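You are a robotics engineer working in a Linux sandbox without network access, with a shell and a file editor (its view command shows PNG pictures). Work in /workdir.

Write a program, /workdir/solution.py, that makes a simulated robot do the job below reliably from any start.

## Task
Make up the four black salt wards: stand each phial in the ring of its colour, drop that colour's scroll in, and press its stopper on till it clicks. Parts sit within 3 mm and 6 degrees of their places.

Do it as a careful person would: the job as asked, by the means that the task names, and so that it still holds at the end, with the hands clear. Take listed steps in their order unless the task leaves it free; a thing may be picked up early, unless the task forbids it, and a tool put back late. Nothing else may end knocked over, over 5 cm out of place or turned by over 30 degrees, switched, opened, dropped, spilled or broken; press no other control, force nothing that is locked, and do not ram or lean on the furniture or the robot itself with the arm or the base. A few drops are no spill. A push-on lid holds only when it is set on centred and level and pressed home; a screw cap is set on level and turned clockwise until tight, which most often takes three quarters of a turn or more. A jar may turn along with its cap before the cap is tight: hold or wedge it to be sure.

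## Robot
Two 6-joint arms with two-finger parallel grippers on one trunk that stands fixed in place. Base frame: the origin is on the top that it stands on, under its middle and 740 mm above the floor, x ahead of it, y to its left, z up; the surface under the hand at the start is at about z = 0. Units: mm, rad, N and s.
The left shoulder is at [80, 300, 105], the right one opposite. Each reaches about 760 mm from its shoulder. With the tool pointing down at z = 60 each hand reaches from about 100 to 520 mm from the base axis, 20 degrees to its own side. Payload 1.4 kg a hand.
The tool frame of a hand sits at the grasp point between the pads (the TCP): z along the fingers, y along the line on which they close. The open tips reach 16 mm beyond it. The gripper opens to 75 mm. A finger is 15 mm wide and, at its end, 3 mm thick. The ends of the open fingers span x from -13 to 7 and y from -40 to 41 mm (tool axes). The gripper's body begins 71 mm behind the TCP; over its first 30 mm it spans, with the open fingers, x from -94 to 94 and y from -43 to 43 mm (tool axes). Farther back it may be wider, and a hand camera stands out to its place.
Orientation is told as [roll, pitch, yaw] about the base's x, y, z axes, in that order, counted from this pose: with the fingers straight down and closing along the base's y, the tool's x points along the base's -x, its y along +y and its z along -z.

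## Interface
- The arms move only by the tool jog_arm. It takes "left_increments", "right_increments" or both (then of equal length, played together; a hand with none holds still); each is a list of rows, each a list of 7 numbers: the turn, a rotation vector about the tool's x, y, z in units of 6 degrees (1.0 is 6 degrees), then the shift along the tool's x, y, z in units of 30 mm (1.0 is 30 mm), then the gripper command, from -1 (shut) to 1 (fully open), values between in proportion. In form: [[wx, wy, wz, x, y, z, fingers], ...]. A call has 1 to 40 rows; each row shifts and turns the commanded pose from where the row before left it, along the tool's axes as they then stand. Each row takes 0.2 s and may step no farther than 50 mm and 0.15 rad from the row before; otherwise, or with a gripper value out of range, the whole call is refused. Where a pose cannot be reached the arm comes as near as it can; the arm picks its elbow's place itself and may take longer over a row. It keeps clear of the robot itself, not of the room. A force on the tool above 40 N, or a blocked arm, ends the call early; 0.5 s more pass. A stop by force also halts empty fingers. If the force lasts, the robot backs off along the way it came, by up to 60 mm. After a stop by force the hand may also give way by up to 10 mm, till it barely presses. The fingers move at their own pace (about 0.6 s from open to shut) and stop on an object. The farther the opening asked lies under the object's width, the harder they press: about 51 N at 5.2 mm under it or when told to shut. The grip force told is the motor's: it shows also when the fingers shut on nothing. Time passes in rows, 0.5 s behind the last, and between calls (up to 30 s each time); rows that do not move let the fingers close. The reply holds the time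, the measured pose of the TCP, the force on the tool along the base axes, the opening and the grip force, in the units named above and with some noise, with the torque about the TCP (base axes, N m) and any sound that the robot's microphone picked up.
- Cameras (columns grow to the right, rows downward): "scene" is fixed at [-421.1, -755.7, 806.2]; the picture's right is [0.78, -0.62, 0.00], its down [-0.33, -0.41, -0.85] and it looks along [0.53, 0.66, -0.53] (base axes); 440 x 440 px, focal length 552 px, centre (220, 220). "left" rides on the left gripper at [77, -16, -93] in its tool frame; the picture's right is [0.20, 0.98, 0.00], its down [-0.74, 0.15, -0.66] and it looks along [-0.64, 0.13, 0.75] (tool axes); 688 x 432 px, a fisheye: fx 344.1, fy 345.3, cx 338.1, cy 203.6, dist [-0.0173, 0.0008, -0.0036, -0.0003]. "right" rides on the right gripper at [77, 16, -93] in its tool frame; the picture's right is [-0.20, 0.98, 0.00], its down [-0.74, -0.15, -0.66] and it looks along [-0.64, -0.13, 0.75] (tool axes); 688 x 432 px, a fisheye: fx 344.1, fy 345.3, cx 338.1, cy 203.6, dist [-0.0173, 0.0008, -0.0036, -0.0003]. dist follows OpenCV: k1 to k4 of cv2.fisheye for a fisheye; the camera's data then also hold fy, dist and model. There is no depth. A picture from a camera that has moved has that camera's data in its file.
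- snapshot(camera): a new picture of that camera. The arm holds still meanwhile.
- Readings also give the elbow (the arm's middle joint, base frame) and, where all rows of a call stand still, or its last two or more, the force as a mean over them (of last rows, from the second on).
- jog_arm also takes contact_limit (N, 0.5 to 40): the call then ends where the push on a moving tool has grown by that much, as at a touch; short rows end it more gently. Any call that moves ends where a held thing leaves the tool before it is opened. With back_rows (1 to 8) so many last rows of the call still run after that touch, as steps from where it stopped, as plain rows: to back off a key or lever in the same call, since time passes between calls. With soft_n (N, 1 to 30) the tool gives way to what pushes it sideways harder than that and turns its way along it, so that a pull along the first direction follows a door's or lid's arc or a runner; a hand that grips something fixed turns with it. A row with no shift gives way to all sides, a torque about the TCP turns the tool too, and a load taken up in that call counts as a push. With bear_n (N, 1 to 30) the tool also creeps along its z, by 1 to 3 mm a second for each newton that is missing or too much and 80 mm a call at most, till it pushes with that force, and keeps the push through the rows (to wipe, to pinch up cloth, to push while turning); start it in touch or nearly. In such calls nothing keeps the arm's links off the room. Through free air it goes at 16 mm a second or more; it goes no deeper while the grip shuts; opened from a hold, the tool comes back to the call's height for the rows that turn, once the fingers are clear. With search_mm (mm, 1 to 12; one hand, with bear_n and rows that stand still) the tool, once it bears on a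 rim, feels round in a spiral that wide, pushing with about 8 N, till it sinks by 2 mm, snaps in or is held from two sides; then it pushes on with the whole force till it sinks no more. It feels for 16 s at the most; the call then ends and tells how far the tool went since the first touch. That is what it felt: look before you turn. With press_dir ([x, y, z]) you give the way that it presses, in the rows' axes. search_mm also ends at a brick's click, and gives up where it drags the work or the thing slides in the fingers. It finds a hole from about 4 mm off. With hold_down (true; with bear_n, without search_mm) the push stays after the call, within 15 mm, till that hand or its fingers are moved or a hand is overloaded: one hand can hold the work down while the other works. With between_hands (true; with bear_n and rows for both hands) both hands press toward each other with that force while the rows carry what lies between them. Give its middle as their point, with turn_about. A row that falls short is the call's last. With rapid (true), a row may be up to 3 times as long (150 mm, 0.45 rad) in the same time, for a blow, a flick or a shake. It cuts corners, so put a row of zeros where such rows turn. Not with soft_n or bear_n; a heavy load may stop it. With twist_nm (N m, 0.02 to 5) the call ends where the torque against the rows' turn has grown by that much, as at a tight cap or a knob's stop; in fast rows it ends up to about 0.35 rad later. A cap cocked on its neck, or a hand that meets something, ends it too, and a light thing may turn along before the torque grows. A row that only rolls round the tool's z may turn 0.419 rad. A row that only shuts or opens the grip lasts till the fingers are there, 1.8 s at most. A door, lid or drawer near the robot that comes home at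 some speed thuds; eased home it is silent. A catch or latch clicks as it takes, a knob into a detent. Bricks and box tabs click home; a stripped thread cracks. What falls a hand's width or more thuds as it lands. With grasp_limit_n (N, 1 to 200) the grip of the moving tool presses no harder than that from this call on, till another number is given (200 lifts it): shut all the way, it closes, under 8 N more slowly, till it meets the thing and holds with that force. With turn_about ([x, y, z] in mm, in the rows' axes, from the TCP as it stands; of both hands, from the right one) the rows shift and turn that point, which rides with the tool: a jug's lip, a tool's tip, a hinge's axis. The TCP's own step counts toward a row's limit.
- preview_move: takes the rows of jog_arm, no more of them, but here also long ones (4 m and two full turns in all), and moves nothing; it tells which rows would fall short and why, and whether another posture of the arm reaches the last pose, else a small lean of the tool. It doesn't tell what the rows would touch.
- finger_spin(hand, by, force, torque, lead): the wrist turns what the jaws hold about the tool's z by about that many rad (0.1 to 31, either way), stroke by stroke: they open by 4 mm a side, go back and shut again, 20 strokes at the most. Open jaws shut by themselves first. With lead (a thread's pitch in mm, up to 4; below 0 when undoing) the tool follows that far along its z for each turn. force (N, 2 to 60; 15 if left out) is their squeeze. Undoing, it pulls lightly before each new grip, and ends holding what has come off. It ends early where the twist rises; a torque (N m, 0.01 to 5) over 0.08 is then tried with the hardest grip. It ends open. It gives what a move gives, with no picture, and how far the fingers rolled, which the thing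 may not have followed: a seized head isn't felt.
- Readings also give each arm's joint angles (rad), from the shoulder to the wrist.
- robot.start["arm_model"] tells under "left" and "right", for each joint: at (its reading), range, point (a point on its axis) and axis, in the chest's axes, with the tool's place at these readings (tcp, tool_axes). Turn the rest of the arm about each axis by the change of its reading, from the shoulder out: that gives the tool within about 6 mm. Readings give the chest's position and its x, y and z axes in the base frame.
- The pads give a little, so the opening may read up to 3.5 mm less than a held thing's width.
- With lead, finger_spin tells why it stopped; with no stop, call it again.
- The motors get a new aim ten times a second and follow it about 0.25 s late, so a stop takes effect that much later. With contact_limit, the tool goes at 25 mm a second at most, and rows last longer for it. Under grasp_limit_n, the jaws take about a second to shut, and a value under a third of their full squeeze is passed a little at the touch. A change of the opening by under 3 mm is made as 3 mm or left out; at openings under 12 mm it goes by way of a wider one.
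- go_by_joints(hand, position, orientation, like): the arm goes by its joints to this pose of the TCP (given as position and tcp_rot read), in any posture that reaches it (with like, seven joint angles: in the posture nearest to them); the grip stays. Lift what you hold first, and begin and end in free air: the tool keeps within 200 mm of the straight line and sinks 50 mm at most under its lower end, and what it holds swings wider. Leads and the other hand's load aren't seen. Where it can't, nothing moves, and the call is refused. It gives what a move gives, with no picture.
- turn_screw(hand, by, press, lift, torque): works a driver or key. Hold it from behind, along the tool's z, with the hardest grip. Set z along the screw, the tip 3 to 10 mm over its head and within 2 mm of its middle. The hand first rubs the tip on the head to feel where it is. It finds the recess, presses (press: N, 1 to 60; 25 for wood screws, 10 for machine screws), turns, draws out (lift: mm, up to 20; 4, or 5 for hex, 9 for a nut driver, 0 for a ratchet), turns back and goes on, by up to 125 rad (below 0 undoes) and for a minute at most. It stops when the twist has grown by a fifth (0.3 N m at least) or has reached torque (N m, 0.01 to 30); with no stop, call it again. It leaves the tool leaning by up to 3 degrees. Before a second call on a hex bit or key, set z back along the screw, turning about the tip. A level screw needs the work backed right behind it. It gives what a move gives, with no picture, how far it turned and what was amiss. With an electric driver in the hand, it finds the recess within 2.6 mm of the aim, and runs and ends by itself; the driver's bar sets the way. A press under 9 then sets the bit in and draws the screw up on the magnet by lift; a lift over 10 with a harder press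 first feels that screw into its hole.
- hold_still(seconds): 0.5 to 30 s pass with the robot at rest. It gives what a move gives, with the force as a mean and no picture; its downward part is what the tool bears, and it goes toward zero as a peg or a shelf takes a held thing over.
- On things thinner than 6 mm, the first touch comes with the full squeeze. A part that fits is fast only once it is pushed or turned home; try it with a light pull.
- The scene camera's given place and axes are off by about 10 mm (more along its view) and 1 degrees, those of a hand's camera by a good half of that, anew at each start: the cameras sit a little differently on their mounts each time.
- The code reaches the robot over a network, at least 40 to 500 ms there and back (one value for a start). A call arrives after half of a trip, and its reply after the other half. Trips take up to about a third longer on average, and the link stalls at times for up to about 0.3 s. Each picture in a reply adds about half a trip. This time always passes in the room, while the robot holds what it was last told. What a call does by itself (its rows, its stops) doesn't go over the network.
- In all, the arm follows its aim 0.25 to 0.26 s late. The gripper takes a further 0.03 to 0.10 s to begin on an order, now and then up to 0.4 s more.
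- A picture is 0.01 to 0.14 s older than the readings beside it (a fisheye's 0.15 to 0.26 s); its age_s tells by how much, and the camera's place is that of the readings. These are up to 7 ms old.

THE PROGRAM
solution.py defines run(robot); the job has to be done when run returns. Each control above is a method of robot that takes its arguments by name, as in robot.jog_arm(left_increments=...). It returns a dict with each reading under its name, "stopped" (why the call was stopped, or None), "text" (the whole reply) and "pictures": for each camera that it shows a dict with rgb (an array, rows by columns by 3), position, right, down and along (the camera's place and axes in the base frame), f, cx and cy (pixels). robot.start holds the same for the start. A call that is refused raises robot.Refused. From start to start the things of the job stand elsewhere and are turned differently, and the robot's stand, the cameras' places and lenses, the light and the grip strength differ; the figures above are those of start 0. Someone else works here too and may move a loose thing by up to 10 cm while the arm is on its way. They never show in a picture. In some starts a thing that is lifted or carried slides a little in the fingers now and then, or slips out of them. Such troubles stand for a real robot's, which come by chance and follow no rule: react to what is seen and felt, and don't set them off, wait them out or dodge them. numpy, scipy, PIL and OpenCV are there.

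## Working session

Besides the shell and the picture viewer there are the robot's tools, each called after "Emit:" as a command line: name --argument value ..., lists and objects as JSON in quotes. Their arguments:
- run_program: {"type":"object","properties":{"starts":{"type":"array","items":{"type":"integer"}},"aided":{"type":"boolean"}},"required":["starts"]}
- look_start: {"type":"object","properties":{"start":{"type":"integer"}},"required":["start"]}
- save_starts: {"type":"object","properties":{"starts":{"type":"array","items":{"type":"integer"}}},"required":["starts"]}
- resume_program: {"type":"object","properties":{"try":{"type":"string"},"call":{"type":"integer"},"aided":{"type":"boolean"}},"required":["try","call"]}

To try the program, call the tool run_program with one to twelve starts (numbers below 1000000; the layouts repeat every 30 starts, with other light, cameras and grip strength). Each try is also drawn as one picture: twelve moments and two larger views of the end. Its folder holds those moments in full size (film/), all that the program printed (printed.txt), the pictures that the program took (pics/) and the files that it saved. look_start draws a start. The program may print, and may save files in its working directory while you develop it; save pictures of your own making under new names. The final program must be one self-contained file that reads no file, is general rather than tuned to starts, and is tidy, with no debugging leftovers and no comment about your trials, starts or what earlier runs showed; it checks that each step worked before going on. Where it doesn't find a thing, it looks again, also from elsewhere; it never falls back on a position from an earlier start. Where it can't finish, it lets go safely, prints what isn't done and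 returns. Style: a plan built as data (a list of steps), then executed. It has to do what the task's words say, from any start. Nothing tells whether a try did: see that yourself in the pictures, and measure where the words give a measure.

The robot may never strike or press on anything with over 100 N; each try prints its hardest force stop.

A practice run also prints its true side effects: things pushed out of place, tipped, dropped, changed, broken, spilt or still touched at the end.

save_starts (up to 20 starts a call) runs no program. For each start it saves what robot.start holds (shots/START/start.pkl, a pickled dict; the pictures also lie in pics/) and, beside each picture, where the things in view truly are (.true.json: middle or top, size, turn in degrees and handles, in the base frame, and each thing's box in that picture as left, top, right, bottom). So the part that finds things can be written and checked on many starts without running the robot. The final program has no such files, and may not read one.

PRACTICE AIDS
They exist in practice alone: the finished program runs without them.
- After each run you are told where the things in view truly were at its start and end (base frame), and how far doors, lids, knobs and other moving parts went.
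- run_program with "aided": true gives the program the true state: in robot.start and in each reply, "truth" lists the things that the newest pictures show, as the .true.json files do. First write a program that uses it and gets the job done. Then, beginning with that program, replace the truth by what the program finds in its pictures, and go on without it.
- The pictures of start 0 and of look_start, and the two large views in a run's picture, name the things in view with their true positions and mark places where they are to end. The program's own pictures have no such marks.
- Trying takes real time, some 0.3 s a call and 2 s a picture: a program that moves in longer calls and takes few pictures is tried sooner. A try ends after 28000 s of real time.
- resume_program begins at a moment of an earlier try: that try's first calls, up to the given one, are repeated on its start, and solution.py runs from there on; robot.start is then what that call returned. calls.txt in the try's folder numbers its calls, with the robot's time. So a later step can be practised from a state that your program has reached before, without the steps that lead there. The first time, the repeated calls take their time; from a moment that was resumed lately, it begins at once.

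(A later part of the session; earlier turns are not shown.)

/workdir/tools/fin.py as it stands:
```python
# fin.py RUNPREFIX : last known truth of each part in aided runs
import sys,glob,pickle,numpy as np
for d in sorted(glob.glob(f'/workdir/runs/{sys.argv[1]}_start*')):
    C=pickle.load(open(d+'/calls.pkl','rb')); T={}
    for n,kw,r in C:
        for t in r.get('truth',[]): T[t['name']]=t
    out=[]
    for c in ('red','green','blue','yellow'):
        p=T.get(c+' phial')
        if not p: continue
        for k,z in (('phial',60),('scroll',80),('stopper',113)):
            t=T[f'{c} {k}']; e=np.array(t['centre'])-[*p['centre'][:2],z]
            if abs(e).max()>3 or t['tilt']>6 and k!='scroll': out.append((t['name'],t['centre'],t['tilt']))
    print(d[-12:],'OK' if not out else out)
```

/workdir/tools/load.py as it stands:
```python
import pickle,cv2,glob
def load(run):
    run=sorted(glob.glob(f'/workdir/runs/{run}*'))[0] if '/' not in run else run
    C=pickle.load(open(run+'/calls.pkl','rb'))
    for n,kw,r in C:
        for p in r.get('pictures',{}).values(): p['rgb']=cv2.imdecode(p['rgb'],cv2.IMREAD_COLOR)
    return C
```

```bash
cd /workdir; python3 tools/fin.py 015 | cut -c1-200; awk '/^drop yellow/{c++} c==1||c==2' runs/015_start12/log.txt | grep -v route | cut -c1-150 | head -16; awk '/^drop red/{c++} c==1' runs/015_start18/log.txt | grep -v "route\|miss\|load" | cut -c1-150 | tail -14; (OMP_NUM_THREADS=1 python3 tools/post.py 015_start12 runs/sol015.py & OMP_NUM_THREADS=1 timeout 550 python3 tools/post.py 015_start18 runs/sol015.py; wait)
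```

```text
s/015_start1 OK
/015_start12 [('yellow scroll', [439.0, -466.0, 36.0], 0), ('yellow stopper', [308.0, -364.0, 12.0], 0)]
/015_start17 OK
/015_start18 [('red stopper', [452.0, -153.0, 30.0], 0), ('green stopper', [210.0, 299.0, 219.0], 132), ('blue stopper', [195.0, -180.0, 12.0], 0)]
s/015_start5 [('green stopper', [509.0, -124.0, 16.0], 131)]
s/015_start8 OK
drop yellow 212
  locate ('scroll', 'yellow') None
   view 63 gst:2 rst:2 yst:17 yri:1 rph:1 gph:2 bph:1 yph:1 [ 0.09 -0.02 -0.03 -0.04  0.07  0.01]
   view 64 gst:2 [ 0.01 -0.02 -0.02 -0.03 -0.01 -0.  ]
   view 65 gst:2 rst:3 bst:2 yst:3 [-0.04  0.03  0.05  0.1   0.03  0.01]
   view 66 gri:2 bst:2 yst:1 yri:1 gph:10 yph:9 [-0.   -0.    0.01  0.01  0.07  0.02]
   view 67 gri:2 yst:1 gph:10 yph:6 [ 0.05  0.01  0.01 -0.03 -0.04 -0.  ]
   view 68 rri:1 gri:1 yri:1 rph:6 gph:9 yph:3 rsc:10 [-0.01  0.01  0.03  0.   -0.13  0.06]
   view 69 gri:3 gph:4 gsc:8 [-0.03  0.    0.01  0.01  0.03  0.03]
   found yellow scroll 0.52 [ 311.47 -367.01    7.8    -0.17    0.98    0.  ]
   hop yellow scroll right lean 75 cost 14.4 direct 14.4 to [ 387.9 -187.1  113.3    0.     0.     1. ]
   hop yellow scroll left lean -180 cost inf direct inf to [ 387.9 -187.1  113.3    0.     0.     1. ]
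   view 70  [0. 0. 0. 0. 0. 0.]
  SETBACK the yellow scroll is not where it was
drop yellow 229
  locate ('scroll', 'yellow') [ 315.65 -370.8     7.78]
   aim [-0.6  0.1 28.8] lean 21 [356.1  50.  113.1]
   entering (0, 0) [-0.5 -0.4 -9.8] 1.0
   down [-0.9 -0.8  1. ] 2.2
   view 47 rst:2 rri:1 yst:1 rph:1 yph:1 [ 0.03  0.03  0.02 -0.01 -0.04  0.01]
   shows red scroll 0.02 0.88 [ 14.8 -10.8   0. ]
   sees ('scroll', 'red') False
   view 48 bst:1 yri:2 yst:1 rph:1 gph:0 yph:1 [-0.01  0.02 -0.01 -0.   -0.05 -0.03]
   shows red scroll 0.01 0.91 [ 16.9 -12.6   0. ]
   view 49 rst:1 rri:1 gri:2 bsc:2 yri:3 gsc:2 yst:2 rph:1 gph:1 yph:0 [ 0.03  0.02 -0.    0.02  0.   -0.01]
   shows red scroll 0.11 0.93 [-0.5 -5.8  0. ]
   view 50 rst:1 rri:2 gri:2 bst:1 bri:2 yri:3 yst:2 rph:1 gph:1 bph:1 yph:1 [-0.04 -0.02 -0.01 -0.01  0.01  0.01]
   shows red scroll 0.01 0.94 [  3.6 -22.3   0. ]
   in place False False
  SETBACK the red scroll is not in its place
```

```bash
cd /workdir; wc -l src/*.py; ls runs | tail -30
```

```text
   21 src/a_head.py
  142 src/b_geom.py
   80 src/c_camera.py
  121 src/d_things.py
  234 src/e_view.py
  145 src/f_model.py
  237 src/g_world.py
  132 src/h_space.py
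  122 src/i_arm.py
  211 src/j_plan.py
  307 src/k_job.py
   49 src/z_run.py
 1801 total
008_start0
009_start2
009_start20
009_start3
010_start2
010_start3
011_start2
011_start20
011_start3
012_start2
012_start20
012_start3
013_start20
014_start13
014_start20
014_start3
014_start4
015_start1
015_start12
015_start17
015_start18
015_start5
015_start8
sol009.py
sol011.py
sol012.py
sol014.py
sol015.py
src_ctx3
src_ctx5
```

```bash
cd /workdir; cat src/a_head.py src/b_geom.py src/c_camera.py src/d_things.py
```

```text
"""Make up the four black salt wards.

The hand cameras survey the table, and the same pictures calibrate the arms. Each step of the plan then
looks for its part, picks it, sets it in its place and checks the outcome.
"""
import contextlib
import itertools
from dataclasses import dataclass, replace
from functools import cached_property

import cv2
import numpy as np
from scipy import sparse
from scipy.optimize import least_squares
from scipy.spatial import cKDTree
from scipy.spatial.transform import Rotation

HANDS = ("left", "right")
COLOURS = ("red", "green", "blue", "yellow")
UP = np.array([0.0, 0.0, 1.0])
DEG = np.pi / 180
# ---------------------------------------------------------------- geometry

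def unit(v):
    return v / np.linalg.norm(v, axis=-1, keepdims=True)


def wrap(angle):
    return (angle + np.pi) % (2 * np.pi) - np.pi


def skew(v):
    return np.cross(np.eye(3), np.asarray(v, float)[..., None, :])


def turn(vector):
    """Rotation matrices of rotation vectors."""
    k = skew(vector)
    angle = np.linalg.norm(vector, axis=-1)[..., None, None] + 1e-12
    return np.eye(3) + np.sin(angle) / angle * k + (1 - np.cos(angle)) / angle ** 2 * (k @ k)


def rotvec(matrix):
    return Rotation.from_matrix(matrix).as_rotvec()


def frame(rotation=np.eye(3), position=np.zeros(3)):
    """Homogeneous poses of rotations and positions."""
    rotation, position = np.asarray(rotation), np.asarray(position)
    pose = np.zeros(np.broadcast_shapes(rotation.shape[:-2], position.shape[:-1]) + (4, 4))
    pose[..., :3, :3], pose[..., :3, 3], pose[..., 3, 3] = rotation, position, 1
    return pose


def apply(pose, points):
    return points @ np.swapaxes(pose[..., :3, :3], -1, -2) + (pose[..., None, :3, 3] if pose.ndim > 2 else pose[:3, 3])


def shifted(pose, by):
    return frame(position=by) @ pose


def between(start, end, pace, swing):
    """Poses on the straight way from one pose to another, at most so many mm and rad apart."""
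    shift, twist = end[:3, 3] - start[:3, 3], rotvec(end[:3, :3] @ start[:3, :3].T)
    shares = np.linspace(0, 1, int(max(np.linalg.norm(shift) / pace, np.linalg.norm(twist) / swing)) + 2)[1:, None]
    return frame(turn(shares * twist) @ start[:3, :3], start[:3, 3] + shares * shift)


def across(axis):
    """Two unit vectors at right angles to each other and to the axis."""
    x, y, z = axis
    p, q, r = (z, 0, -x) if abs(y) < 0.9 else (0, -z, y)
    return np.array([[p, q, r], [y * r - z * q, z * p - x * r, x * q - y * p]]) / (p * p + q * q + r * r) ** 0.5


def bearing(angle):
    return np.stack([np.cos(angle), np.sin(angle), np.zeros_like(angle)], -1)


def angle_about(axis, start, end):
    sine = (np.cross(start, end) * axis).sum(-1)
    return np.arctan2(sine, (start * end).sum(-1) - (start * axis).sum(-1) * (end * axis).sum(-1))


def align(start, end):
    """The least rotation that takes one direction into another."""
    normal = np.cross(start, end)
    return turn(normal * np.arctan2(np.linalg.norm(normal), start @ end) / (np.linalg.norm(normal) + 1e-12))


def attitude(heading, lean, axis=UP):
    """Tool axes for fingers that point down the axis, face the heading about it and lean forward."""
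    heading, lean = np.asarray(heading, float)[..., None], np.asarray(lean, float)[..., None]
    about = np.column_stack([*across(axis), axis])
    return about @ turn(heading * UP) @ turn(lean * [0, -1, 0]) @ np.diag([-1.0, 1, -1])


class Chain:
    """An arm's nominal kinematics: a waist, three parallel pitch joints and a two-joint wrist."""

    MASSES = np.array([0.0, 1.4, 1.0, 0.45, 0.4, 0.7])

    def __init__(self, model, chest):
        self.used = [i for i, axis in enumerate(model["axis"]) if any(axis)]
        self.home = np.array(model["at"])[self.used]
        self.limits = np.array(model["range"])[self.used]
        self.points = np.array(model["point"])[self.used] + chest
        self.axes = unit(np.array(model["axis"])[self.used])
        self.tcp = frame(turn(rotvec(np.transpose(model["tool_axes"]))), np.add(model["tcp"], chest))
        self.wrist = self.points[4] + self.axes[4] * (self.axes[4] @ (self.points[5] - self.points[4]))
        self.base = self.points[0] * [1, 1, 0]
        upper, fore = np.diff(self.points[1:4], axis=0)
        straight = self.home[2] + angle_about(self.axes[2], fore, upper)
        self.limits[2, 0] = max(self.limits[2, 0], straight + 12 * DEG)

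    def forward(self, q):
        """Tool poses, joint points and joint axes at these joint angles."""
        turns = turn((q - self.home)[..., None] * self.axes)
        steps = frame(turns, self.points - np.einsum("...ij,...j->...i", turns, self.points))
        links = np.stack(list(itertools.accumulate(np.moveaxis(steps, -3, 0), np.matmul)), -3)
        points = np.einsum("...ij,...j->...i", links[..., :3, :3], self.points) + links[..., :3, 3]
        return links[..., 5, :, :] @ self.tcp, points, np.einsum("...ij,...j->...i", links[..., :3, :3], self.axes)

    def inverse(self, poses):
        """Joint angles (elbow up) for an array of tool poses; NaN beyond the reach."""
        motion = poses @ np.linalg.inv(self.tcp)
        normal = self.axes[1]
        outward = np.cross(normal, UP)
        wrist = motion[:, :3, :3] @ self.wrist + motion[:, :3, 3] - self.base
        waist = angle_about(self.axes[0], outward, wrist)
        rest = turn(-waist[:, None] * self.axes[0]) @ motion[:, :3, :3]
        cross_axis = np.cross(normal, rest @ self.axes[5]) * np.sign(np.cross(normal, self.axes[5]) @ self.axes[4])
        pitch = angle_about(normal, self.axes[4], cross_axis)
        rest = turn(-pitch[:, None] * normal) @ rest
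        side = angle_about(self.axes[4], self.axes[5], rest @ self.axes[5])
        rest = turn(-side[:, None] * self.axes[4]) @ rest
        roll = angle_about(self.axes[5], self.axes[4], rest @ self.axes[4])
        shoulder, elbow, tip, hub = (np.vstack([self.points[1:4], self.wrist]) - self.base) @ (outward + 1j * UP)
        upper, fore = elbow - shoulder, tip - elbow
        span = np.hypot(wrist[:, 0], wrist[:, 1]) + 1j * wrist[:, 2] + (tip - hub) * np.exp(-1j * pitch) - shoulder
        cosine = (abs(upper) ** 2 + abs(span) ** 2 - abs(fore) ** 2) / (2 * abs(upper) * abs(span))
        with np.errstate(invalid="ignore"):
            raised = abs(upper) * unit(span[:, None])[:, 0] * np.exp(1j * np.arccos(cosine))
            first, second = np.angle(upper / raised), np.angle(fore / (span - raised))
        return wrap(self.home + np.column_stack([waist, first, second - first, pitch - second, side, roll]))

    def slack(self, q):
        """How far the joints are from their nearest stop (rad); below zero where there is no solution."""
        return np.nan_to_num(np.minimum(q - self.limits[:, 0], self.limits[:, 1] - q).min(-1), nan=-1)

    def gravity(self, q):
        """Rough torques (N m) that the arm's own weight puts on its joints."""
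        tool, points, axes = self.forward(q)
        ends = np.concatenate([points[..., 1:, :], tool[..., None, :3, 3]], -2)
        centres = (points + ends) / 2
        centres[..., 5, :] = tool[..., :3, :3] @ [-40, 0, -90] + tool[..., :3, 3]
        moments = np.cumsum((self.MASSES[:, None] * centres)[..., ::-1, :], -2)[..., ::-1, :]
        levers = moments - np.cumsum(self.MASSES[::-1])[::-1, None] * points
        return (np.cross(levers, -9.81e-3 * UP) * axes).sum(-1)

    def azimuth(self, point):
        return np.arctan2(point[..., 1] - self.base[1], point[..., 0] - self.base[0])
# ---------------------------------------------------------------- pictures

def paint(rgb, colour):
    """A score that is above zero where the pixels have this colour."""
    level = np.log(rgb + np.float32(6))
    a, b = level[..., 0] - level[..., 1], level[..., 1] - level[..., 2]
    if colour == "red":
        return np.minimum(a - 0.7 * b - 0.3, 3 * (b + 0.12))
    if colour == "green":
        return np.minimum(-a - 0.15, b)
    if colour == "blue":
        return np.minimum(-b - 0.8 * a - 0.2, 2 * (-b - 0.05))
    if colour == "yellow":
        glare = np.clip(0.5 * (level[..., 1] - 5.2), 0, 0.15)
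        return np.minimum(b - 0.5 * a - 0.52 + glare, 3 * (0.65 - a)) - 3 * np.maximum(-a - 0.08, 0)
    if colour == "cream":
        return np.minimum(b - 0.5 * a - 0.24, 2 * (0.26 - a)) - 3 * np.maximum(-a - 0.1, 0)
    if colour == "white":
        return level[..., 2] - 4.8
    return 4.6 - level.max(-1)


def shade(kind, colour):
    """The colour by which a part is told; the yellow ring is paler than the rest."""
    return "cream" if (kind, colour) == ("ring", "yellow") else colour


def normals(outline, inside):
    """Unit normals of short pieces of outline (n, 2 ends, 2), pointing away from the inside."""
    normal = unit((outline[:, 1] - outline[:, 0])[:, ::-1] * [1, -1] + 1e-9)
    return normal * np.sign(((outline[:, 0] - inside) * normal).sum(1))[:, None]


def edges(image, pixels, normal, colour, span):
    """Where the colour ends along each normal, within the span, or with no colour where anything changes.

    Also tells which edges are there.
    """
    steps = np.arange(-span - 3, span + 3.01, 0.5)
    places = np.float32(pixels[:, None] + steps[:, None] * normal[:, None])
    profile = np.float32(cv2.remap(image, places[..., 0], places[..., 1], cv2.INTER_LINEAR))
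    score = paint(profile, colour) if colour else profile / (profile.mean((1, 2), keepdims=True) + 12)
    if colour in COLOURS:
        score = np.maximum(score, np.minimum((42 - profile.max(-1)) / 40, 0.1) - 0.1 * np.maximum(profile.max(-1) - 42, 0))
    inner, outer = (score[:, 2:-10] + score[:, 4:-8]) / 2, (score[:, 8:-4] + score[:, 10:-2]) / 2
    if colour:
        contrast = np.clip(inner, -0.5, 0.35) - np.clip(outer, -0.15, 0.8) + 0.2 * (inner - outer)
    else:
        contrast = 0.3 * np.linalg.norm(inner - outer, axis=-1) ** 0.5
    contrast *= np.exp(-0.3 * (steps[6:-6] / span) ** 2)
    rows, best = np.arange(len(pixels)), contrast.argmax(1)
    piece = profile[rows[:, None], best[:, None] + np.arange(13)]
    beyond = piece[:, 10:12].mean(1)
    step = piece[:, 1:3].mean(1) - beyond
    share = ((piece - beyond[:, None]) * step[:, None]).sum(2) / ((step ** 2).sum(1) + 1e-6)[:, None]
    offset = steps[best + 6] + (np.clip(share[:, 2:11], 0, 1).sum(1) - 4.5) / 2
    found = (contrast[rows, best] > 0.15) & (not colour or inner[rows, best] > -0.1)
    found &= (places.min((1, 2)) > 1) & (places.max(1) < np.array(image.shape[1::-1]) - 2).all(1)
    return pixels + offset[:, None] * normal, found


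class Lens:
    """A fisheye lens."""

    def __init__(self, picture):
        self.focal = np.array([picture["f"], picture["fy"]])
        self.centre = np.array([picture["cx"], picture["cy"]])
        self.stretch = np.r_[picture["dist"][::-1], 1]

    def project(self, points):
        radius = np.hypot(points[..., 0], points[..., 1]) + 1e-9
        angle = np.minimum(np.arctan2(radius, points[..., 2]), 1.5)
        return self.centre + self.focal * points[..., :2] * (angle * np.polyval(self.stretch, angle ** 2) / radius)[..., None]

    def rays(self, pixels):
        flat = (pixels - self.centre) / self.focal
        angle = radius = np.linalg.norm(flat, axis=-1, keepdims=True) + 1e-9
        for _ in range(5):
            angle = radius / np.polyval(self.stretch, angle ** 2)
        return np.concatenate([flat * np.sin(angle) / radius, np.cos(angle)], -1)
# ---------------------------------------------------------------- the parts

@dataclass
class Patch:
    """A coloured convex piece of a round part, as (radius, height) pairs; its core hides some of it."""
    profile: list
    core: list = None
    white: bool = False

    @property
    def height(self):
        return np.mean([height for _, height in self.profile])


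BODIES = {
    "ring": [(21.8, 0)],
    "phial": [(12.6, -50), (12.6, 50)],
    "scroll": [(7.8, -17.2), (7.8, 17.2)],
    "stopper": [(8.5, -14), (13.2, -6), (13.2, 6), (9, 8.2), (4, 9)],
}
PATCHES = {
    "ring": [Patch([(21.8, 0)], [(14.4, 0.01)])],
    "phial": [Patch([(12.54, -16.4), (12.54, 4)], [(12.54, 4.01)]),
              Patch([(12.72, 46), (12.72, 50)], [(10.3, 50.01)], white=True)],
    "scroll": [Patch([(7.75, -17.2), (7.75, 17.2)])],
    "stopper": [Patch(BODIES["stopper"][1:], [(9.7, -6.01), (8.5, -14)])],
}
HOLDER = np.array([224.0, 68, 32])
BOARDS = {"phial board": np.array([290.0, 240, 18]), "stopper board": np.array([290.0, 150, 18])}
LEAFLET, LEAFLET_LEAN = np.array([40.0, 430, 282]), 20 * DEG
BOARD_TOP, BOARD_SEAT, HOLDER_SEAT = 18.0, 4.0, 10.0
FLOORS = {"ring": [HOLDER[2]], "phial": [BOARD_SEAT, HOLDER_SEAT, 0], "scroll": [0, BOARD_TOP], "stopper": [0, BOARD_TOP]}
TILTS = {"ring": [], "phial": [90], "scroll": [90], "stopper": [63, 90, 131, 180]}
CIRCLE = bearing(np.arange(40) * 2 * np.pi / 40)[:, :2]

# One finger in the tool frame, y counted from its pad: the edges that the hand camera sees, and its bulk.
FINGER_OUTLINE = np.array([[-32.8, 1, -15], [-5.4, 0, 15.6], [6.3, 0.1, 16], [6.3, 2.8, 16], [6.3, 7.6, -11.3],
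                           [6.3, 17.5, -35]])
FINGER_BULK = np.vstack([FINGER_OUTLINE[1:4], [[7, 29, -60], [7, 0, -60], [-72, 0, -60], [-72, 20, -60]]])
PAD = np.array([0, 0, 7.0])


def rest_height(kind, axis):
    """How far a part's centre lies above its lowest point."""
    return max(radius * max(1 - axis[2] ** 2, 0) ** 0.5 - height * axis[2] for radius, height in BODIES[kind])


def outline(eye, centre, axis, profile):
    """The corners of a round convex body's outline as seen from the eye."""
    circle = CIRCLE @ across(axis)
    points = np.concatenate([centre + height * axis + radius * circle for radius, height in profile])
    look, rays = unit(centre - eye), points - eye
    flat = rays @ across(look).T / (rays @ look)[:, None]
    return points[cv2.convexHull(np.float32(flat * 1000), returnPoints=False)[:, 0]]


def subdivide(line, counts):
    """Evenly spread points on each piece of a polyline, each with a second point just behind it."""
    counts = np.maximum(np.asarray(counts, int), 1)
    piece = np.repeat(np.arange(len(counts)), counts)
    share = (np.arange(len(piece)) - (np.cumsum(counts) - counts)[piece] + 0.5) / counts[piece]
    return line[piece, None] + (share[:, None] + [0, 0.01])[..., None] * (line[piece + 1] - line[piece])[:, None]


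class Thing:
    """A part in one resting place: its centre and axis, and what was assumed about them beforehand."""

    def __init__(self, kind, colour, centre, axis=UP, spread=None):
        self.kind, self.colour = kind, colour
        self.state = self.expected = np.r_[centre, axis]
        level = [0.4, 0.01, 0.01, 0.01] if abs(axis[2]) > 0.99 else [0.5, 0.15, 0.15, 0.04 if kind == "stopper" else 0.01]
        self.spread = np.array([20, 20, *level] if spread is None else spread, float)

    @classmethod
    def resting(cls, kind, colour, place, floor, axis=UP):
        return cls(kind, colour, [place[0], place[1], floor + rest_height(kind, axis)], axis)

    def __str__(self):
        return f"{self.colour} {self.kind}"

    @property
    def key(self):
        return self.kind, self.colour

    @property
    def centre(self):
        return self.state[:3]

    @property
    def axis(self):
        return unit(self.state[3:])

    @property
    def upright(self):
        return self.axis[2] > np.cos(12 * DEG)

    def carried(self, motion):
        return Thing(self.kind, self.colour, apply(motion, self.centre), motion[:3, :3] @ self.axis, self.spread)

    @property
    def floor(self):
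        return self.centre[2] - rest_height(self.kind, self.axis)

    def in_line(self, thing, eye):
        return unit(self.centre - eye) @ unit(thing.centre - eye) > 0.75

    def hides(self, thing, eye):
        nearer = np.linalg.norm(self.centre - eye) < np.linalg.norm(thing.centre - eye)
        return self.kind != "ring" and nearer and self.in_line(thing, eye)

    def silhouette(self, eye):
        return outline(eye, self.centre, self.axis, BODIES[self.kind])

    def shapes(self, eye, patch):
        """The outline of a patch and, if it lies in front, that of its core."""
        shapes = [outline(eye, self.centre, self.axis, patch.profile)]
        if patch.core:
            height = patch.core[0][1]
            if ((eye - self.centre) @ self.axis - height) * (height - patch.height) > 0:
                shapes.append(outline(eye, self.centre, self.axis, patch.core))
        return shapes
```

```bash
cd /workdir; cat src/e_view.py src/f_model.py
```

```text
# ---------------------------------------------------------------- seeing parts in one picture

# How a load may have slid in the fingers, the likeliest first: the ranges of its drop, side shift and swing
# (mm and degrees), how far a fit may depart from those, and the score that ends the search.
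SLIDES = [
    (([0], [0], [0]), (1, 0.3, 0.6), 1.05),
    ((range(-8, 42, 2), [0], range(-28, 29, 4)), (2, 0.4, 1.5), 0.95),
    ((range(-6, 31, 3), range(-10, 11, 2), range(-48, 49, 8)), (2, 1.5, 3), 0.6),
]


def fill(canvas, pixels, value):
    cv2.fillPoly(canvas, [np.int32(np.round(pixels * 16))], value, cv2.LINE_8, 4)


def joined(mask, reach):
    """The mask with its narrow gaps closed."""
    disc = cv2.getStructuringElement(cv2.MORPH_ELLIPSE, (2 * round(reach) + 1,) * 2)
    return cv2.morphologyEx(np.uint8(mask), cv2.MORPH_CLOSE, disc) > 0


def sample(image, pixels):
    """The image at these pixels, and zero outside it."""
    column, row = np.moveaxis(np.int32(np.round(pixels)), -1, 0)
    inside = (column >= 0) & (column < image.shape[1]) & (row >= 0) & (row < image.shape[0])
    return image[row * inside, column * inside] * inside


@dataclass
class Sighting:
    """A part's centre and axis in a camera's frame; the weight turns a misfit into standard deviations."""
    view: "View"
    thing: Thing
    state: np.ndarray
    weight: np.ndarray
    quality: float
    misfit: float = 0.0


class View:
    """A hand camera's picture and the arm's state when it was taken."""

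    def __init__(self, picture, arm):
        self.image, self.lens, self.arm = picture["rgb"], Lens(picture), arm
        self.q, self.ways, self.width, self.load = arm.q, arm.ways, arm.width, arm.load
        self.slack, self.masks = np.zeros(6), {}
        self.place()

    def place(self):
        self.pose = self.arm.true_tool(self.q, self.ways, self.slack) @ self.arm.mount

    @property
    def eye(self):
        return self.pose[:3, 3]

    def pixels(self, points):
        return self.lens.project((points - self.eye) @ self.pose[:3, :3])

    def rays(self, pixels):
        return self.lens.rays(pixels) @ self.pose[:3, :3].T

    def mask(self, colour):
        if colour not in self.masks:
            smooth = cv2.GaussianBlur(self.image, (0, 0), 0.7)
            self.masks[colour] = (paint(smooth, colour) > 0) & (smooth.max(-1) > 24)
            if colour in ("yellow", "cream"):
                self.masks[colour] &= cv2.dilate(np.uint8(self.mask("green")), np.ones((7, 7), np.uint8)) == 0
        return self.masks[colour]

    @cached_property
    def lit(self):
        """The pixels that are bright enough to show a colour."""
        return cv2.GaussianBlur(self.image, (0, 0), 0.7).max(-1) > 30

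    def blobs(self, colour):
        """The middles and areas of the patches of this colour."""
        _, _, stats, middles = cv2.connectedComponentsWithStats(np.uint8(joined(self.mask(colour), 4)))
        return [(middle, area) for middle, area in zip(middles[1:], stats[1:, 4]) if area > 60]

    def on_paper(self, pixel, area):
        """Whether the surroundings of a patch are white or grey, not wood."""
        around = np.float32([sample(self.image[..., k], pixel + CIRCLE * (area ** 0.5 + 4)) for k in (0, 2)])
        return np.median((around[0] - around[1]) / (around[0] + 1)) < 0.2

    def uncovered(self, sides, load=None):
        """The pixels that these fingers and the load leave free."""
        canvas = np.zeros(self.image.shape[:2], np.uint8)
        cv2.circle(canvas, np.int32(self.lens.centre), 335, 1, -1)
        for shape in self.arm.shadows(self.lens, self.width, sides, load):
            fill(canvas, shape, 0)
        return cv2.erode(canvas, np.ones((5, 5), np.uint8))

    @cached_property
    def open(self):
        return self.uncovered((1, -1), self.load)

    def clear(self, thing, others, canvas=None):
        """The pixels where nothing covers the thing or could be taken for it."""
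        canvas = self.open.copy() if canvas is None else canvas
        for other in others:
            if other.hides(thing, self.eye):
                fill(canvas, self.pixels(other.silhouette(self.eye)), 0)
            elif other.colour == thing.colour and other.in_line(thing, self.eye):
                shapes = [self.pixels(shape) for shape in other.shapes(self.eye, PATCHES[other.kind][0])]
                cv2.fillPoly(canvas, [np.int32(np.round(shape)) for shape in shapes], 0)
        return canvas

    def render(self, thing, patch, margin=8):
        """The pixels round a patch, and which of them it should colour."""
        shapes = [self.pixels(shape) for shape in thing.shapes(self.eye, patch)]
        corner = np.floor(shapes[0].min(0)) - margin
        width, height = np.int32(np.minimum(shapes[0].max(0) + margin - corner, 400))
        canvas = np.zeros((height, width), np.uint8)
        for shape, value in zip(shapes, (1, 0)):
            fill(canvas, shape - corner, value)
        return corner + np.stack(np.meshgrid(np.arange(width), np.arange(height)), -1), canvas > 0

    def overlap(self, thing, clear):
        """How well the thing's colour matches the picture, what share of it is in view, and how far off it seems."""
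        if unit(thing.centre - self.eye) @ self.pose[:3, 2] < 0.5:
            return 0.0, 0.0, np.zeros(3)
        pixels, drawn = self.render(thing, PATCHES[thing.kind][0])
        open_to_view = sample(clear, pixels) > 0
        seen = np.uint8(sample(self.mask(shade(*thing.key)), pixels))
        if thing.kind == "scroll" and (seen & drawn).any():
            fill(seen, cv2.convexHull(cv2.findNonZero(seen & drawn))[:, 0], 1)
        seen = joined(seen, 700 / np.linalg.norm(thing.centre - self.eye))
        open_to_view &= seen | sample(self.lit, pixels)
        shown, seen = drawn & open_to_view, seen & open_to_view
        share = shown.sum() / max(drawn.sum(), 1)
        if not shown.any() or not seen.any():
            return 0.0, share, np.zeros(3)
        rays = self.rays(np.array([pixels[seen].mean(0), pixels[shown].mean(0)]))
        spots = rays / np.minimum(rays[:, 2:], -0.1) * (thing.centre[2] - self.eye[2])
        return (shown & seen).sum() / (shown | seen).sum(), share, spots[0] - spots[1]

    def contour(self, thing, patch, clear):
        """Points on a patch's visible outline, their pixels and the normals there."""
        around, drawn = self.render(thing, patch)
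        found = []
        for shape, sign in zip(thing.shapes(self.eye, patch), (1, -1)):
            line = np.vstack([shape, shape[:1]])
            lengths = np.linalg.norm(np.diff(self.pixels(line), axis=0), axis=1)
            pieces = subdivide(line, lengths / 2.5)
            ends = self.pixels(pieces)
            points, pixels = pieces[:, 0], ends[:, 0]
            normal = sign * normals(ends, pixels.mean(0))
            keep = sample(drawn, pixels - normal - around[0, 0]) & ~sample(drawn, pixels + 2 * normal - around[0, 0])
            keep &= (sample(clear, pixels + 2 * normal) & sample(clear, pixels - 2 * normal)) > 0
            if sign < 0:
                sideways = across(thing.axis)
                keep &= unit((points - thing.centre) @ sideways.T) @ unit(sideways @ (self.eye - thing.centre)) > 0.3
            found.append(np.column_stack([points, pixels, normal])[keep])
        return np.split(np.vstack(found), [3, 5], 1)

    def measure(self, thing, clear, spans=(6, 3, 2), doubt=(3, 3, 3, 0.05, 0.05), any_edge=False):
        """Fit the thing's outline to the picture's edges; None if they aren't there."""
        fit, moved = thing, np.zeros(5)
        sideways = across(thing.axis)
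        for span in spans:
            rows, gaps, wanted = [], [], 0
            for number, patch in enumerate(PATCHES[thing.kind]):
                points, pixels, normal = self.contour(fit, patch, clear)
                if len(points) < 8:
                    continue
                colour = "white" if patch.white else shade(*thing.key)
                ends, found = edges(self.image, pixels, normal, None if any_edge else colour, span)
                slope = np.column_stack([((self.pixels(points + step) - pixels) * normal).sum(1) for step in np.eye(3) / 10]) * 10
                tilt = ((points - fit.centre) @ fit.axis)[:, None] * (slope @ sideways.T)
                tilt -= (points - fit.centre) @ sideways.T * (slope @ fit.axis)[:, None]
                rows.append(np.column_stack([slope, tilt, np.tile(np.eye(2)[number], (len(points), 1))])[found])
                gaps.append(((ends - pixels) * normal).sum(1)[found])
                wanted += len(points)
            if sum(map(len, gaps)) < max(14, 0.35 * wanted):
                return None
            rows, gaps = np.vstack(rows), np.concatenate(gaps)
            prior, step = np.r_[doubt, 0.25, 0.25] ** -2.0, np.zeros(7)
            for scale in np.geomspace(span, span / 4, 5):
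                weights = 1 / (1 + ((gaps - rows @ step) / scale) ** 2) ** 2 / 0.5 ** 2
                information, pull = rows.T * weights @ rows, rows.T @ (weights * gaps)
                step = np.linalg.solve(information + np.diag(prior), pull - prior * np.r_[moved, 0, 0])
            moved += step[:5]
            last, fit = fit, Thing(thing.kind, thing.colour, fit.centre + step[:3], unit(fit.axis + step[3:5] @ sideways))
        quality = (abs(gaps - rows @ step) < 0.7).sum() / max(wanted, 30)
        if quality < 0.45:
            return None
        covariance = np.linalg.inv(information + np.diag(np.array([40, 40, 40, 0.6, 0.6, 0.25, 0.25]) ** -2))
        step = covariance @ pull
        whiten = np.linalg.inv(np.linalg.cholesky(covariance[:5, :5] + np.diag([0.1, 0.1, 0.1, 0.005, 0.005]) ** 2))
        axes = self.pose[:3, :3]
        state = np.r_[(last.centre + step[:3] - self.eye) @ axes, (last.axis + step[3:5] @ sideways) @ axes]
        return Sighting(self, thing, state, np.hstack([whiten[:, :3] @ axes, whiten[:, 3:] @ sideways @ axes]), quality)

    def find_load(self):
        """The load's pose in the tool frame as this picture shows it, or None if it isn't in the hand."""
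        load, mount, pinch = self.load, self.arm.mount, np.array([0, 1.0, 0])
        tool, clear = self.pose @ np.linalg.inv(mount), self.uncovered([np.sign(mount[1, 3])])
        down = unit(-tool[2, :3] * [1, 0, 1])
        side = np.cross(down, pinch)

        def slid(drop, aside, angle):
            return load.carried(frame(turn(angle * DEG * pinch), PAD) @ frame(position=drop * down + aside * side - PAD))

        def match(guess):
            return self.overlap(guess.carried(tool), clear)[0]

        def oddness(slide):
            return abs(slide[1]) / 150 + abs(slide[2]) / 250

        def fitted(slide, doubt):
            guess = slid(*slide)
            sighting = self.measure(guess.carried(tool), clear, (3, 2, 2), (2, 2, 2, 0.05, 0.05), any_edge=True)
            if not sighting:
                return 0, guess
            swing = np.cross(pinch, [guess.centre - PAD, guess.axis]).ravel() * DEG
            ways = np.column_stack([np.r_[down, 0, 0, 0], np.r_[side, 0, 0, 0], swing, *np.kron(np.diag([0.4, 0.01]), pinch)])
            ways[:, :3] *= doubt
            slopes = sighting.weight @ np.kron(np.eye(2), mount[:3, :3].T) @ ways
            gap = sighting.weight @ (sighting.state - guess.carried(np.linalg.inv(mount)).state)
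            step = np.linalg.solve(slopes.T @ slopes + np.eye(5), slopes.T @ gap)
            misfit, state = np.linalg.norm(np.r_[slopes @ step - gap, step]), guess.state + ways @ step
            fit = Thing(*load.key, state[:3], unit(state[3:]))
            log("   load", slide, round(sighting.quality, 2), round(match(fit), 2), (step[:3] * doubt).round(1), misfit.round(1)) if not any(slide) else 0  # DBG
            return sighting.quality + match(fit) / 2 - misfit / 30 - oddness(slide), fit

        best = (0.5, None)
        for slides, doubt, enough in SLIDES:
            slides = sorted(itertools.product(*slides), key=lambda slide: oddness(slide) - match(slid(*slide)))
            score, fit = max((fitted(slide, doubt) for slide in slides[:12]), key=lambda guess: guess[0])
            if len(slides) > 1: log("   slid?", slides[0], round(match(slid(*slides[0])), 2), round(score, 2), (fit.state - load.state).round(2))  # DBG
            best = (score, fit) if score > best[0] + 0.12 else best
            if best[0] > enough:
                return best[1]
        return slid(*slides[0]) if match(slid(*slides[0])) > 0.45 else None
# ---------------------------------------------------------------- where an arm truly is

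class ArmModel:
    """An arm's readings, and the errors that lie between them and the true pose of its tool."""

    # Rows: joint offsets, sag per N m, play, and shift and turn of the base and of the tool (mm and degrees).
    UNITS = np.where((np.arange(5)[:, None] > 2) & (np.arange(6) < 3), 1, DEG)
    USUAL = UNITS * [[0, 0.3, 0, 0.3, 0, 0], [0, 0, 0, 0.6, 0.3, 0], [-0.15, 0, 0, 0, 0, 0],
                     [1, 0, 1, 0, -0.9, 0], [0, 0.3, 0, 0, 0, 0]]
    DOUBT = UNITS * [[1, 1, 1.5, 4, 2.5, 2.5], [0.01, 0.15, 0.2, 0.5, 0.5, 0.1], [0.07, 0.04, 0.04, 0.08, 0.08, 0.08],
                     [1.5, 1.5, 2, 0.3, 0.6, 0.1], [0.6, 0.6, 0.6, 0.4, 0.4, 0.4]]
    SLACK = np.array([0.08, 0.05, 0.05, 0.08, 0.1, 0.1]) * DEG

    def __init__(self, hand, start):
        self.hand = hand
        self.chain = Chain(start["arm_model"][hand], np.array(start["chest position"]))
        self.errors = self.USUAL
        self.ready = self.chain.inverse(frame(attitude(0, 0), self.chain.base + [338, 0, 120])[None])[0]
        self.ready_torques, self.ready_tcp = self.chain.gravity(self.ready), self.chain.forward(self.ready)[0][:3, 3]
        self.q, self.ways, self.load = self.chain.home, np.zeros(6), None
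        self.note(start)
        self.told_mount = self.mount = np.linalg.inv(self.reading) @ self.camera_reading(start["pictures"][hand])

    @staticmethod
    def camera_reading(picture):
        axes = np.column_stack([picture["right"], picture["down"], picture["along"]])
        return frame(turn(rotvec(axes)), picture["position"])

    def note(self, reply):
        """Take in the readings of a reply."""
        axes = Rotation.from_euler("xyz", reply[f"{self.hand}_tcp_rot"]).as_matrix() * [-1, 1, -1]
        self.reading = frame(axes, reply[f"{self.hand}_position"])
        self.width = reply[f"{self.hand}_gripper_width"]
        self.force = np.linalg.norm(reply[f"{self.hand}_contact_force"])
        self.reply = reply  # DBG
        q = self.chain.inverse(self.reading[None])[0]
        q = q if np.isfinite(q).all() else np.array(reply[f"{self.hand}_joint angles"])[self.chain.used]
        self.q, self.ways = q, np.clip(self.ways + (q - self.q) / (0.15 * DEG), -1, 1)

    def footing(self, errors):
        """The true pose of the arm's base, given that the tool's position reads about right in the ready pose."""
        offset, sag, _, base, _ = errors
        tilt, tcp = turn(base[3:]), self.chain.forward(self.ready + offset + sag * self.ready_torques)[0][:3, 3]
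        return frame(tilt, base[:3] + self.ready_tcp - tilt @ tcp)

    def true_tool(self, q, ways, slack=0, errors=None, torques=None):
        offset, sag, play, _, tool = errors = self.errors if errors is None else errors
        torques = self.chain.gravity(q) if torques is None else torques
        poses = self.chain.forward(q + offset + sag * torques + play * ways + slack)[0]
        return self.footing(errors) @ poses @ frame(turn(tool[3:]), tool[:3])

    def joints_for(self, poses, ways=0, slack=0):
        """The joint readings at which the tool truly has these poses; NaN beyond the reach."""
        offset, sag, play, _, tool = self.errors
        flange = np.linalg.inv(frame(turn(tool[3:]), tool[:3]))
        q = self.chain.inverse(np.linalg.inv(self.footing(self.errors)) @ poses @ flange)
        q = q - offset - play * ways - slack
        return q - sag * self.chain.gravity(q - sag * self.chain.gravity(q))

    def shadows(self, lens, width, sides, load):
        """The outlines of the fingers, their rail and their load in this hand's pictures."""
        bodies = [(FINGER_BULK + [0, width / 2, 0]) * [1, side, 1] for side in sides]
        bodies += [np.array(list(itertools.product((-94, 0), (-45, 45), (-63, -75))))]
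        bodies += [load.silhouette(self.mount[:3, 3])] if load else []
        camera = np.linalg.inv(self.mount)
        return [cv2.convexHull(np.float32(lens.project(apply(camera, body))))[:, 0] for body in bodies]

    def find_fingers(self, views):
        """Correct the camera's mount, so that the open fingers fall where these pictures show them."""
        image, lens = np.mean([np.float32(view.image) for view in views], 0), views[0].lens
        image *= 170 / np.median(image.max(-1))
        pieces = subdivide(FINGER_OUTLINE, [24, 6, 2, 14, 14]) + [0, views[0].width / 2, 0]
        pieces = np.stack([pieces, pieces * [1, -1, 1]])

        def mount(change):
            return frame(turn(change[3:]) @ self.told_mount[:3, :3], self.told_mount[:3, 3] + change[:3])

        def seen(change, points=pieces[:, :, 0].reshape(-1, 3)):
            return lens.project(apply(np.linalg.inv(mount(change)), points))

        normal = np.vstack([normals(ends, ends[:, 0].mean(0)) for ends in seen(np.zeros(6), pieces)])
        shifts = np.array(list(itertools.product(np.arange(-20, 21, 2.0), repeat=3)))
        trials = seen(np.zeros(6), pieces[:, :, 0].reshape(-1, 3) - shifts[:, None])
        level = np.log(cv2.GaussianBlur(image.max(-1), (0, 0), 2) + 6)
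        contrast = np.clip(sample(level, trials + 4 * normal) - sample(level, trials - 4 * normal), -0.5, 0.7)
        change = np.r_[shifts[contrast.mean(1).argmax()], 0, 0, 0]
        doubt = np.array([6, 6, 6, 0.4 * DEG, 0.4 * DEG, 0.4 * DEG])
        for span in (7, 3, 2):
            ends, found = edges(image, seen(change), normal, "dark", span)
            change = least_squares(lambda c: np.r_[((seen(c) - ends) * normal).sum(1)[found] / 0.5, c / doubt],
                                   change, loss="soft_l1", x_scale=doubt).x
        self.mount = mount(change)
        return (abs(((seen(change) - ends) * normal).sum(1))[found] < 0.6).sum() > 0.6 * len(found)


def adjust(arms, sightings, rounds=2, tolerance=4.0):
    """Fit the arms' errors, each picture's slack and the parts' poses to all sightings at once."""
    views = list(dict.fromkeys(s.view for s in sightings))
    things = list(dict.fromkeys(s.thing for s in sightings))
    in_view = np.array([views.index(s.view) for s in sightings])
    of_thing = np.array([things.index(s.thing) for s in sightings])
    of_arm = np.array([arms.index(view.arm) for view in views])
    states, weights = np.array([s.state for s in sightings]), np.array([s.weight for s in sightings])
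    q, ways = np.array([view.q for view in views]), np.array([view.ways for view in views])
    torques = np.array([view.arm.chain.gravity(view.q) for view in views])

    def cameras(errors, slack):
        poses = np.empty((len(views), 4, 4))
        for number, arm in enumerate(arms):
            own = of_arm == number
            poses[own] = arm.true_tool(q[own], ways[own], slack[own], errors[number].reshape(5, 6), torques[own]) @ arm.mount
        return poses

    def misfits(errors, slack, parts):
        poses, part = cameras(errors, slack)[in_view], parts[of_thing]
        local = np.stack([part[:, :3] - poses[:, :3, 3], unit(part[:, 3:])], 1) @ poses[:, :3, :3]
        return np.einsum("nij,nj->ni", weights, local.reshape(-1, 6) - states)

    blocks = [np.array([arm.errors.ravel() for arm in arms]), np.array([view.slack for view in views]),
              np.array([thing.state for thing in things])]
    starts = np.cumsum([0] + [block.size for block in blocks])
    expected = np.r_[np.tile(ArmModel.USUAL.ravel(), len(arms)), np.zeros(blocks[1].size),
                     np.ravel([thing.expected for thing in things])]
    prior = np.r_[np.tile(ArmModel.DOUBT.ravel(), len(arms)), np.tile(ArmModel.SLACK, len(views)),
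                  np.ravel([thing.spread for thing in things])] ** -2
    columns = np.hstack([start + owner[:, None] * block.shape[1] + np.arange(block.shape[1])
                         for start, owner, block in zip(starts, (of_arm[in_view], in_view, of_thing), blocks)])
    for _ in range(rounds):
        misfit = misfits(*blocks)
        slopes = np.stack([misfits(*blocks[:k], block + 1e-5 * nudge, *blocks[k + 1:]) - misfit
                           for k, block in enumerate(blocks) for nudge in np.eye(block.shape[1])], -1) * 1e5
        trust = 1 / np.sqrt(1 + (misfit ** 2).sum(1, keepdims=True) / tolerance ** 2)
        jacobian = sparse.csr_matrix(((slopes * trust[..., None]).ravel(), np.repeat(columns, 5, 0).ravel(),
                                      np.arange(misfit.size + 1) * columns.shape[1]), (misfit.size, starts[3]))
        pull = jacobian.T @ (misfit * trust).ravel() + prior * (np.concatenate(blocks, None) - expected)
        step = np.linalg.solve((jacobian.T @ jacobian).toarray() + np.diag(prior), pull)
        blocks = [block - step[start:start + block.size].reshape(block.shape) for start, block in zip(starts, blocks)]
    for arm, errors in zip(arms, blocks[0]):
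        arm.errors = errors.reshape(5, 6)
    for view, slack, pose in zip(views, blocks[1], cameras(*blocks[:2])):
        view.slack, view.pose = slack, pose
    for thing, state in zip(things, blocks[2]):
        thing.state = state
    for sighting, misfit in zip(sightings, misfits(*blocks)):
        sighting.misfit = np.linalg.norm(misfit)
```

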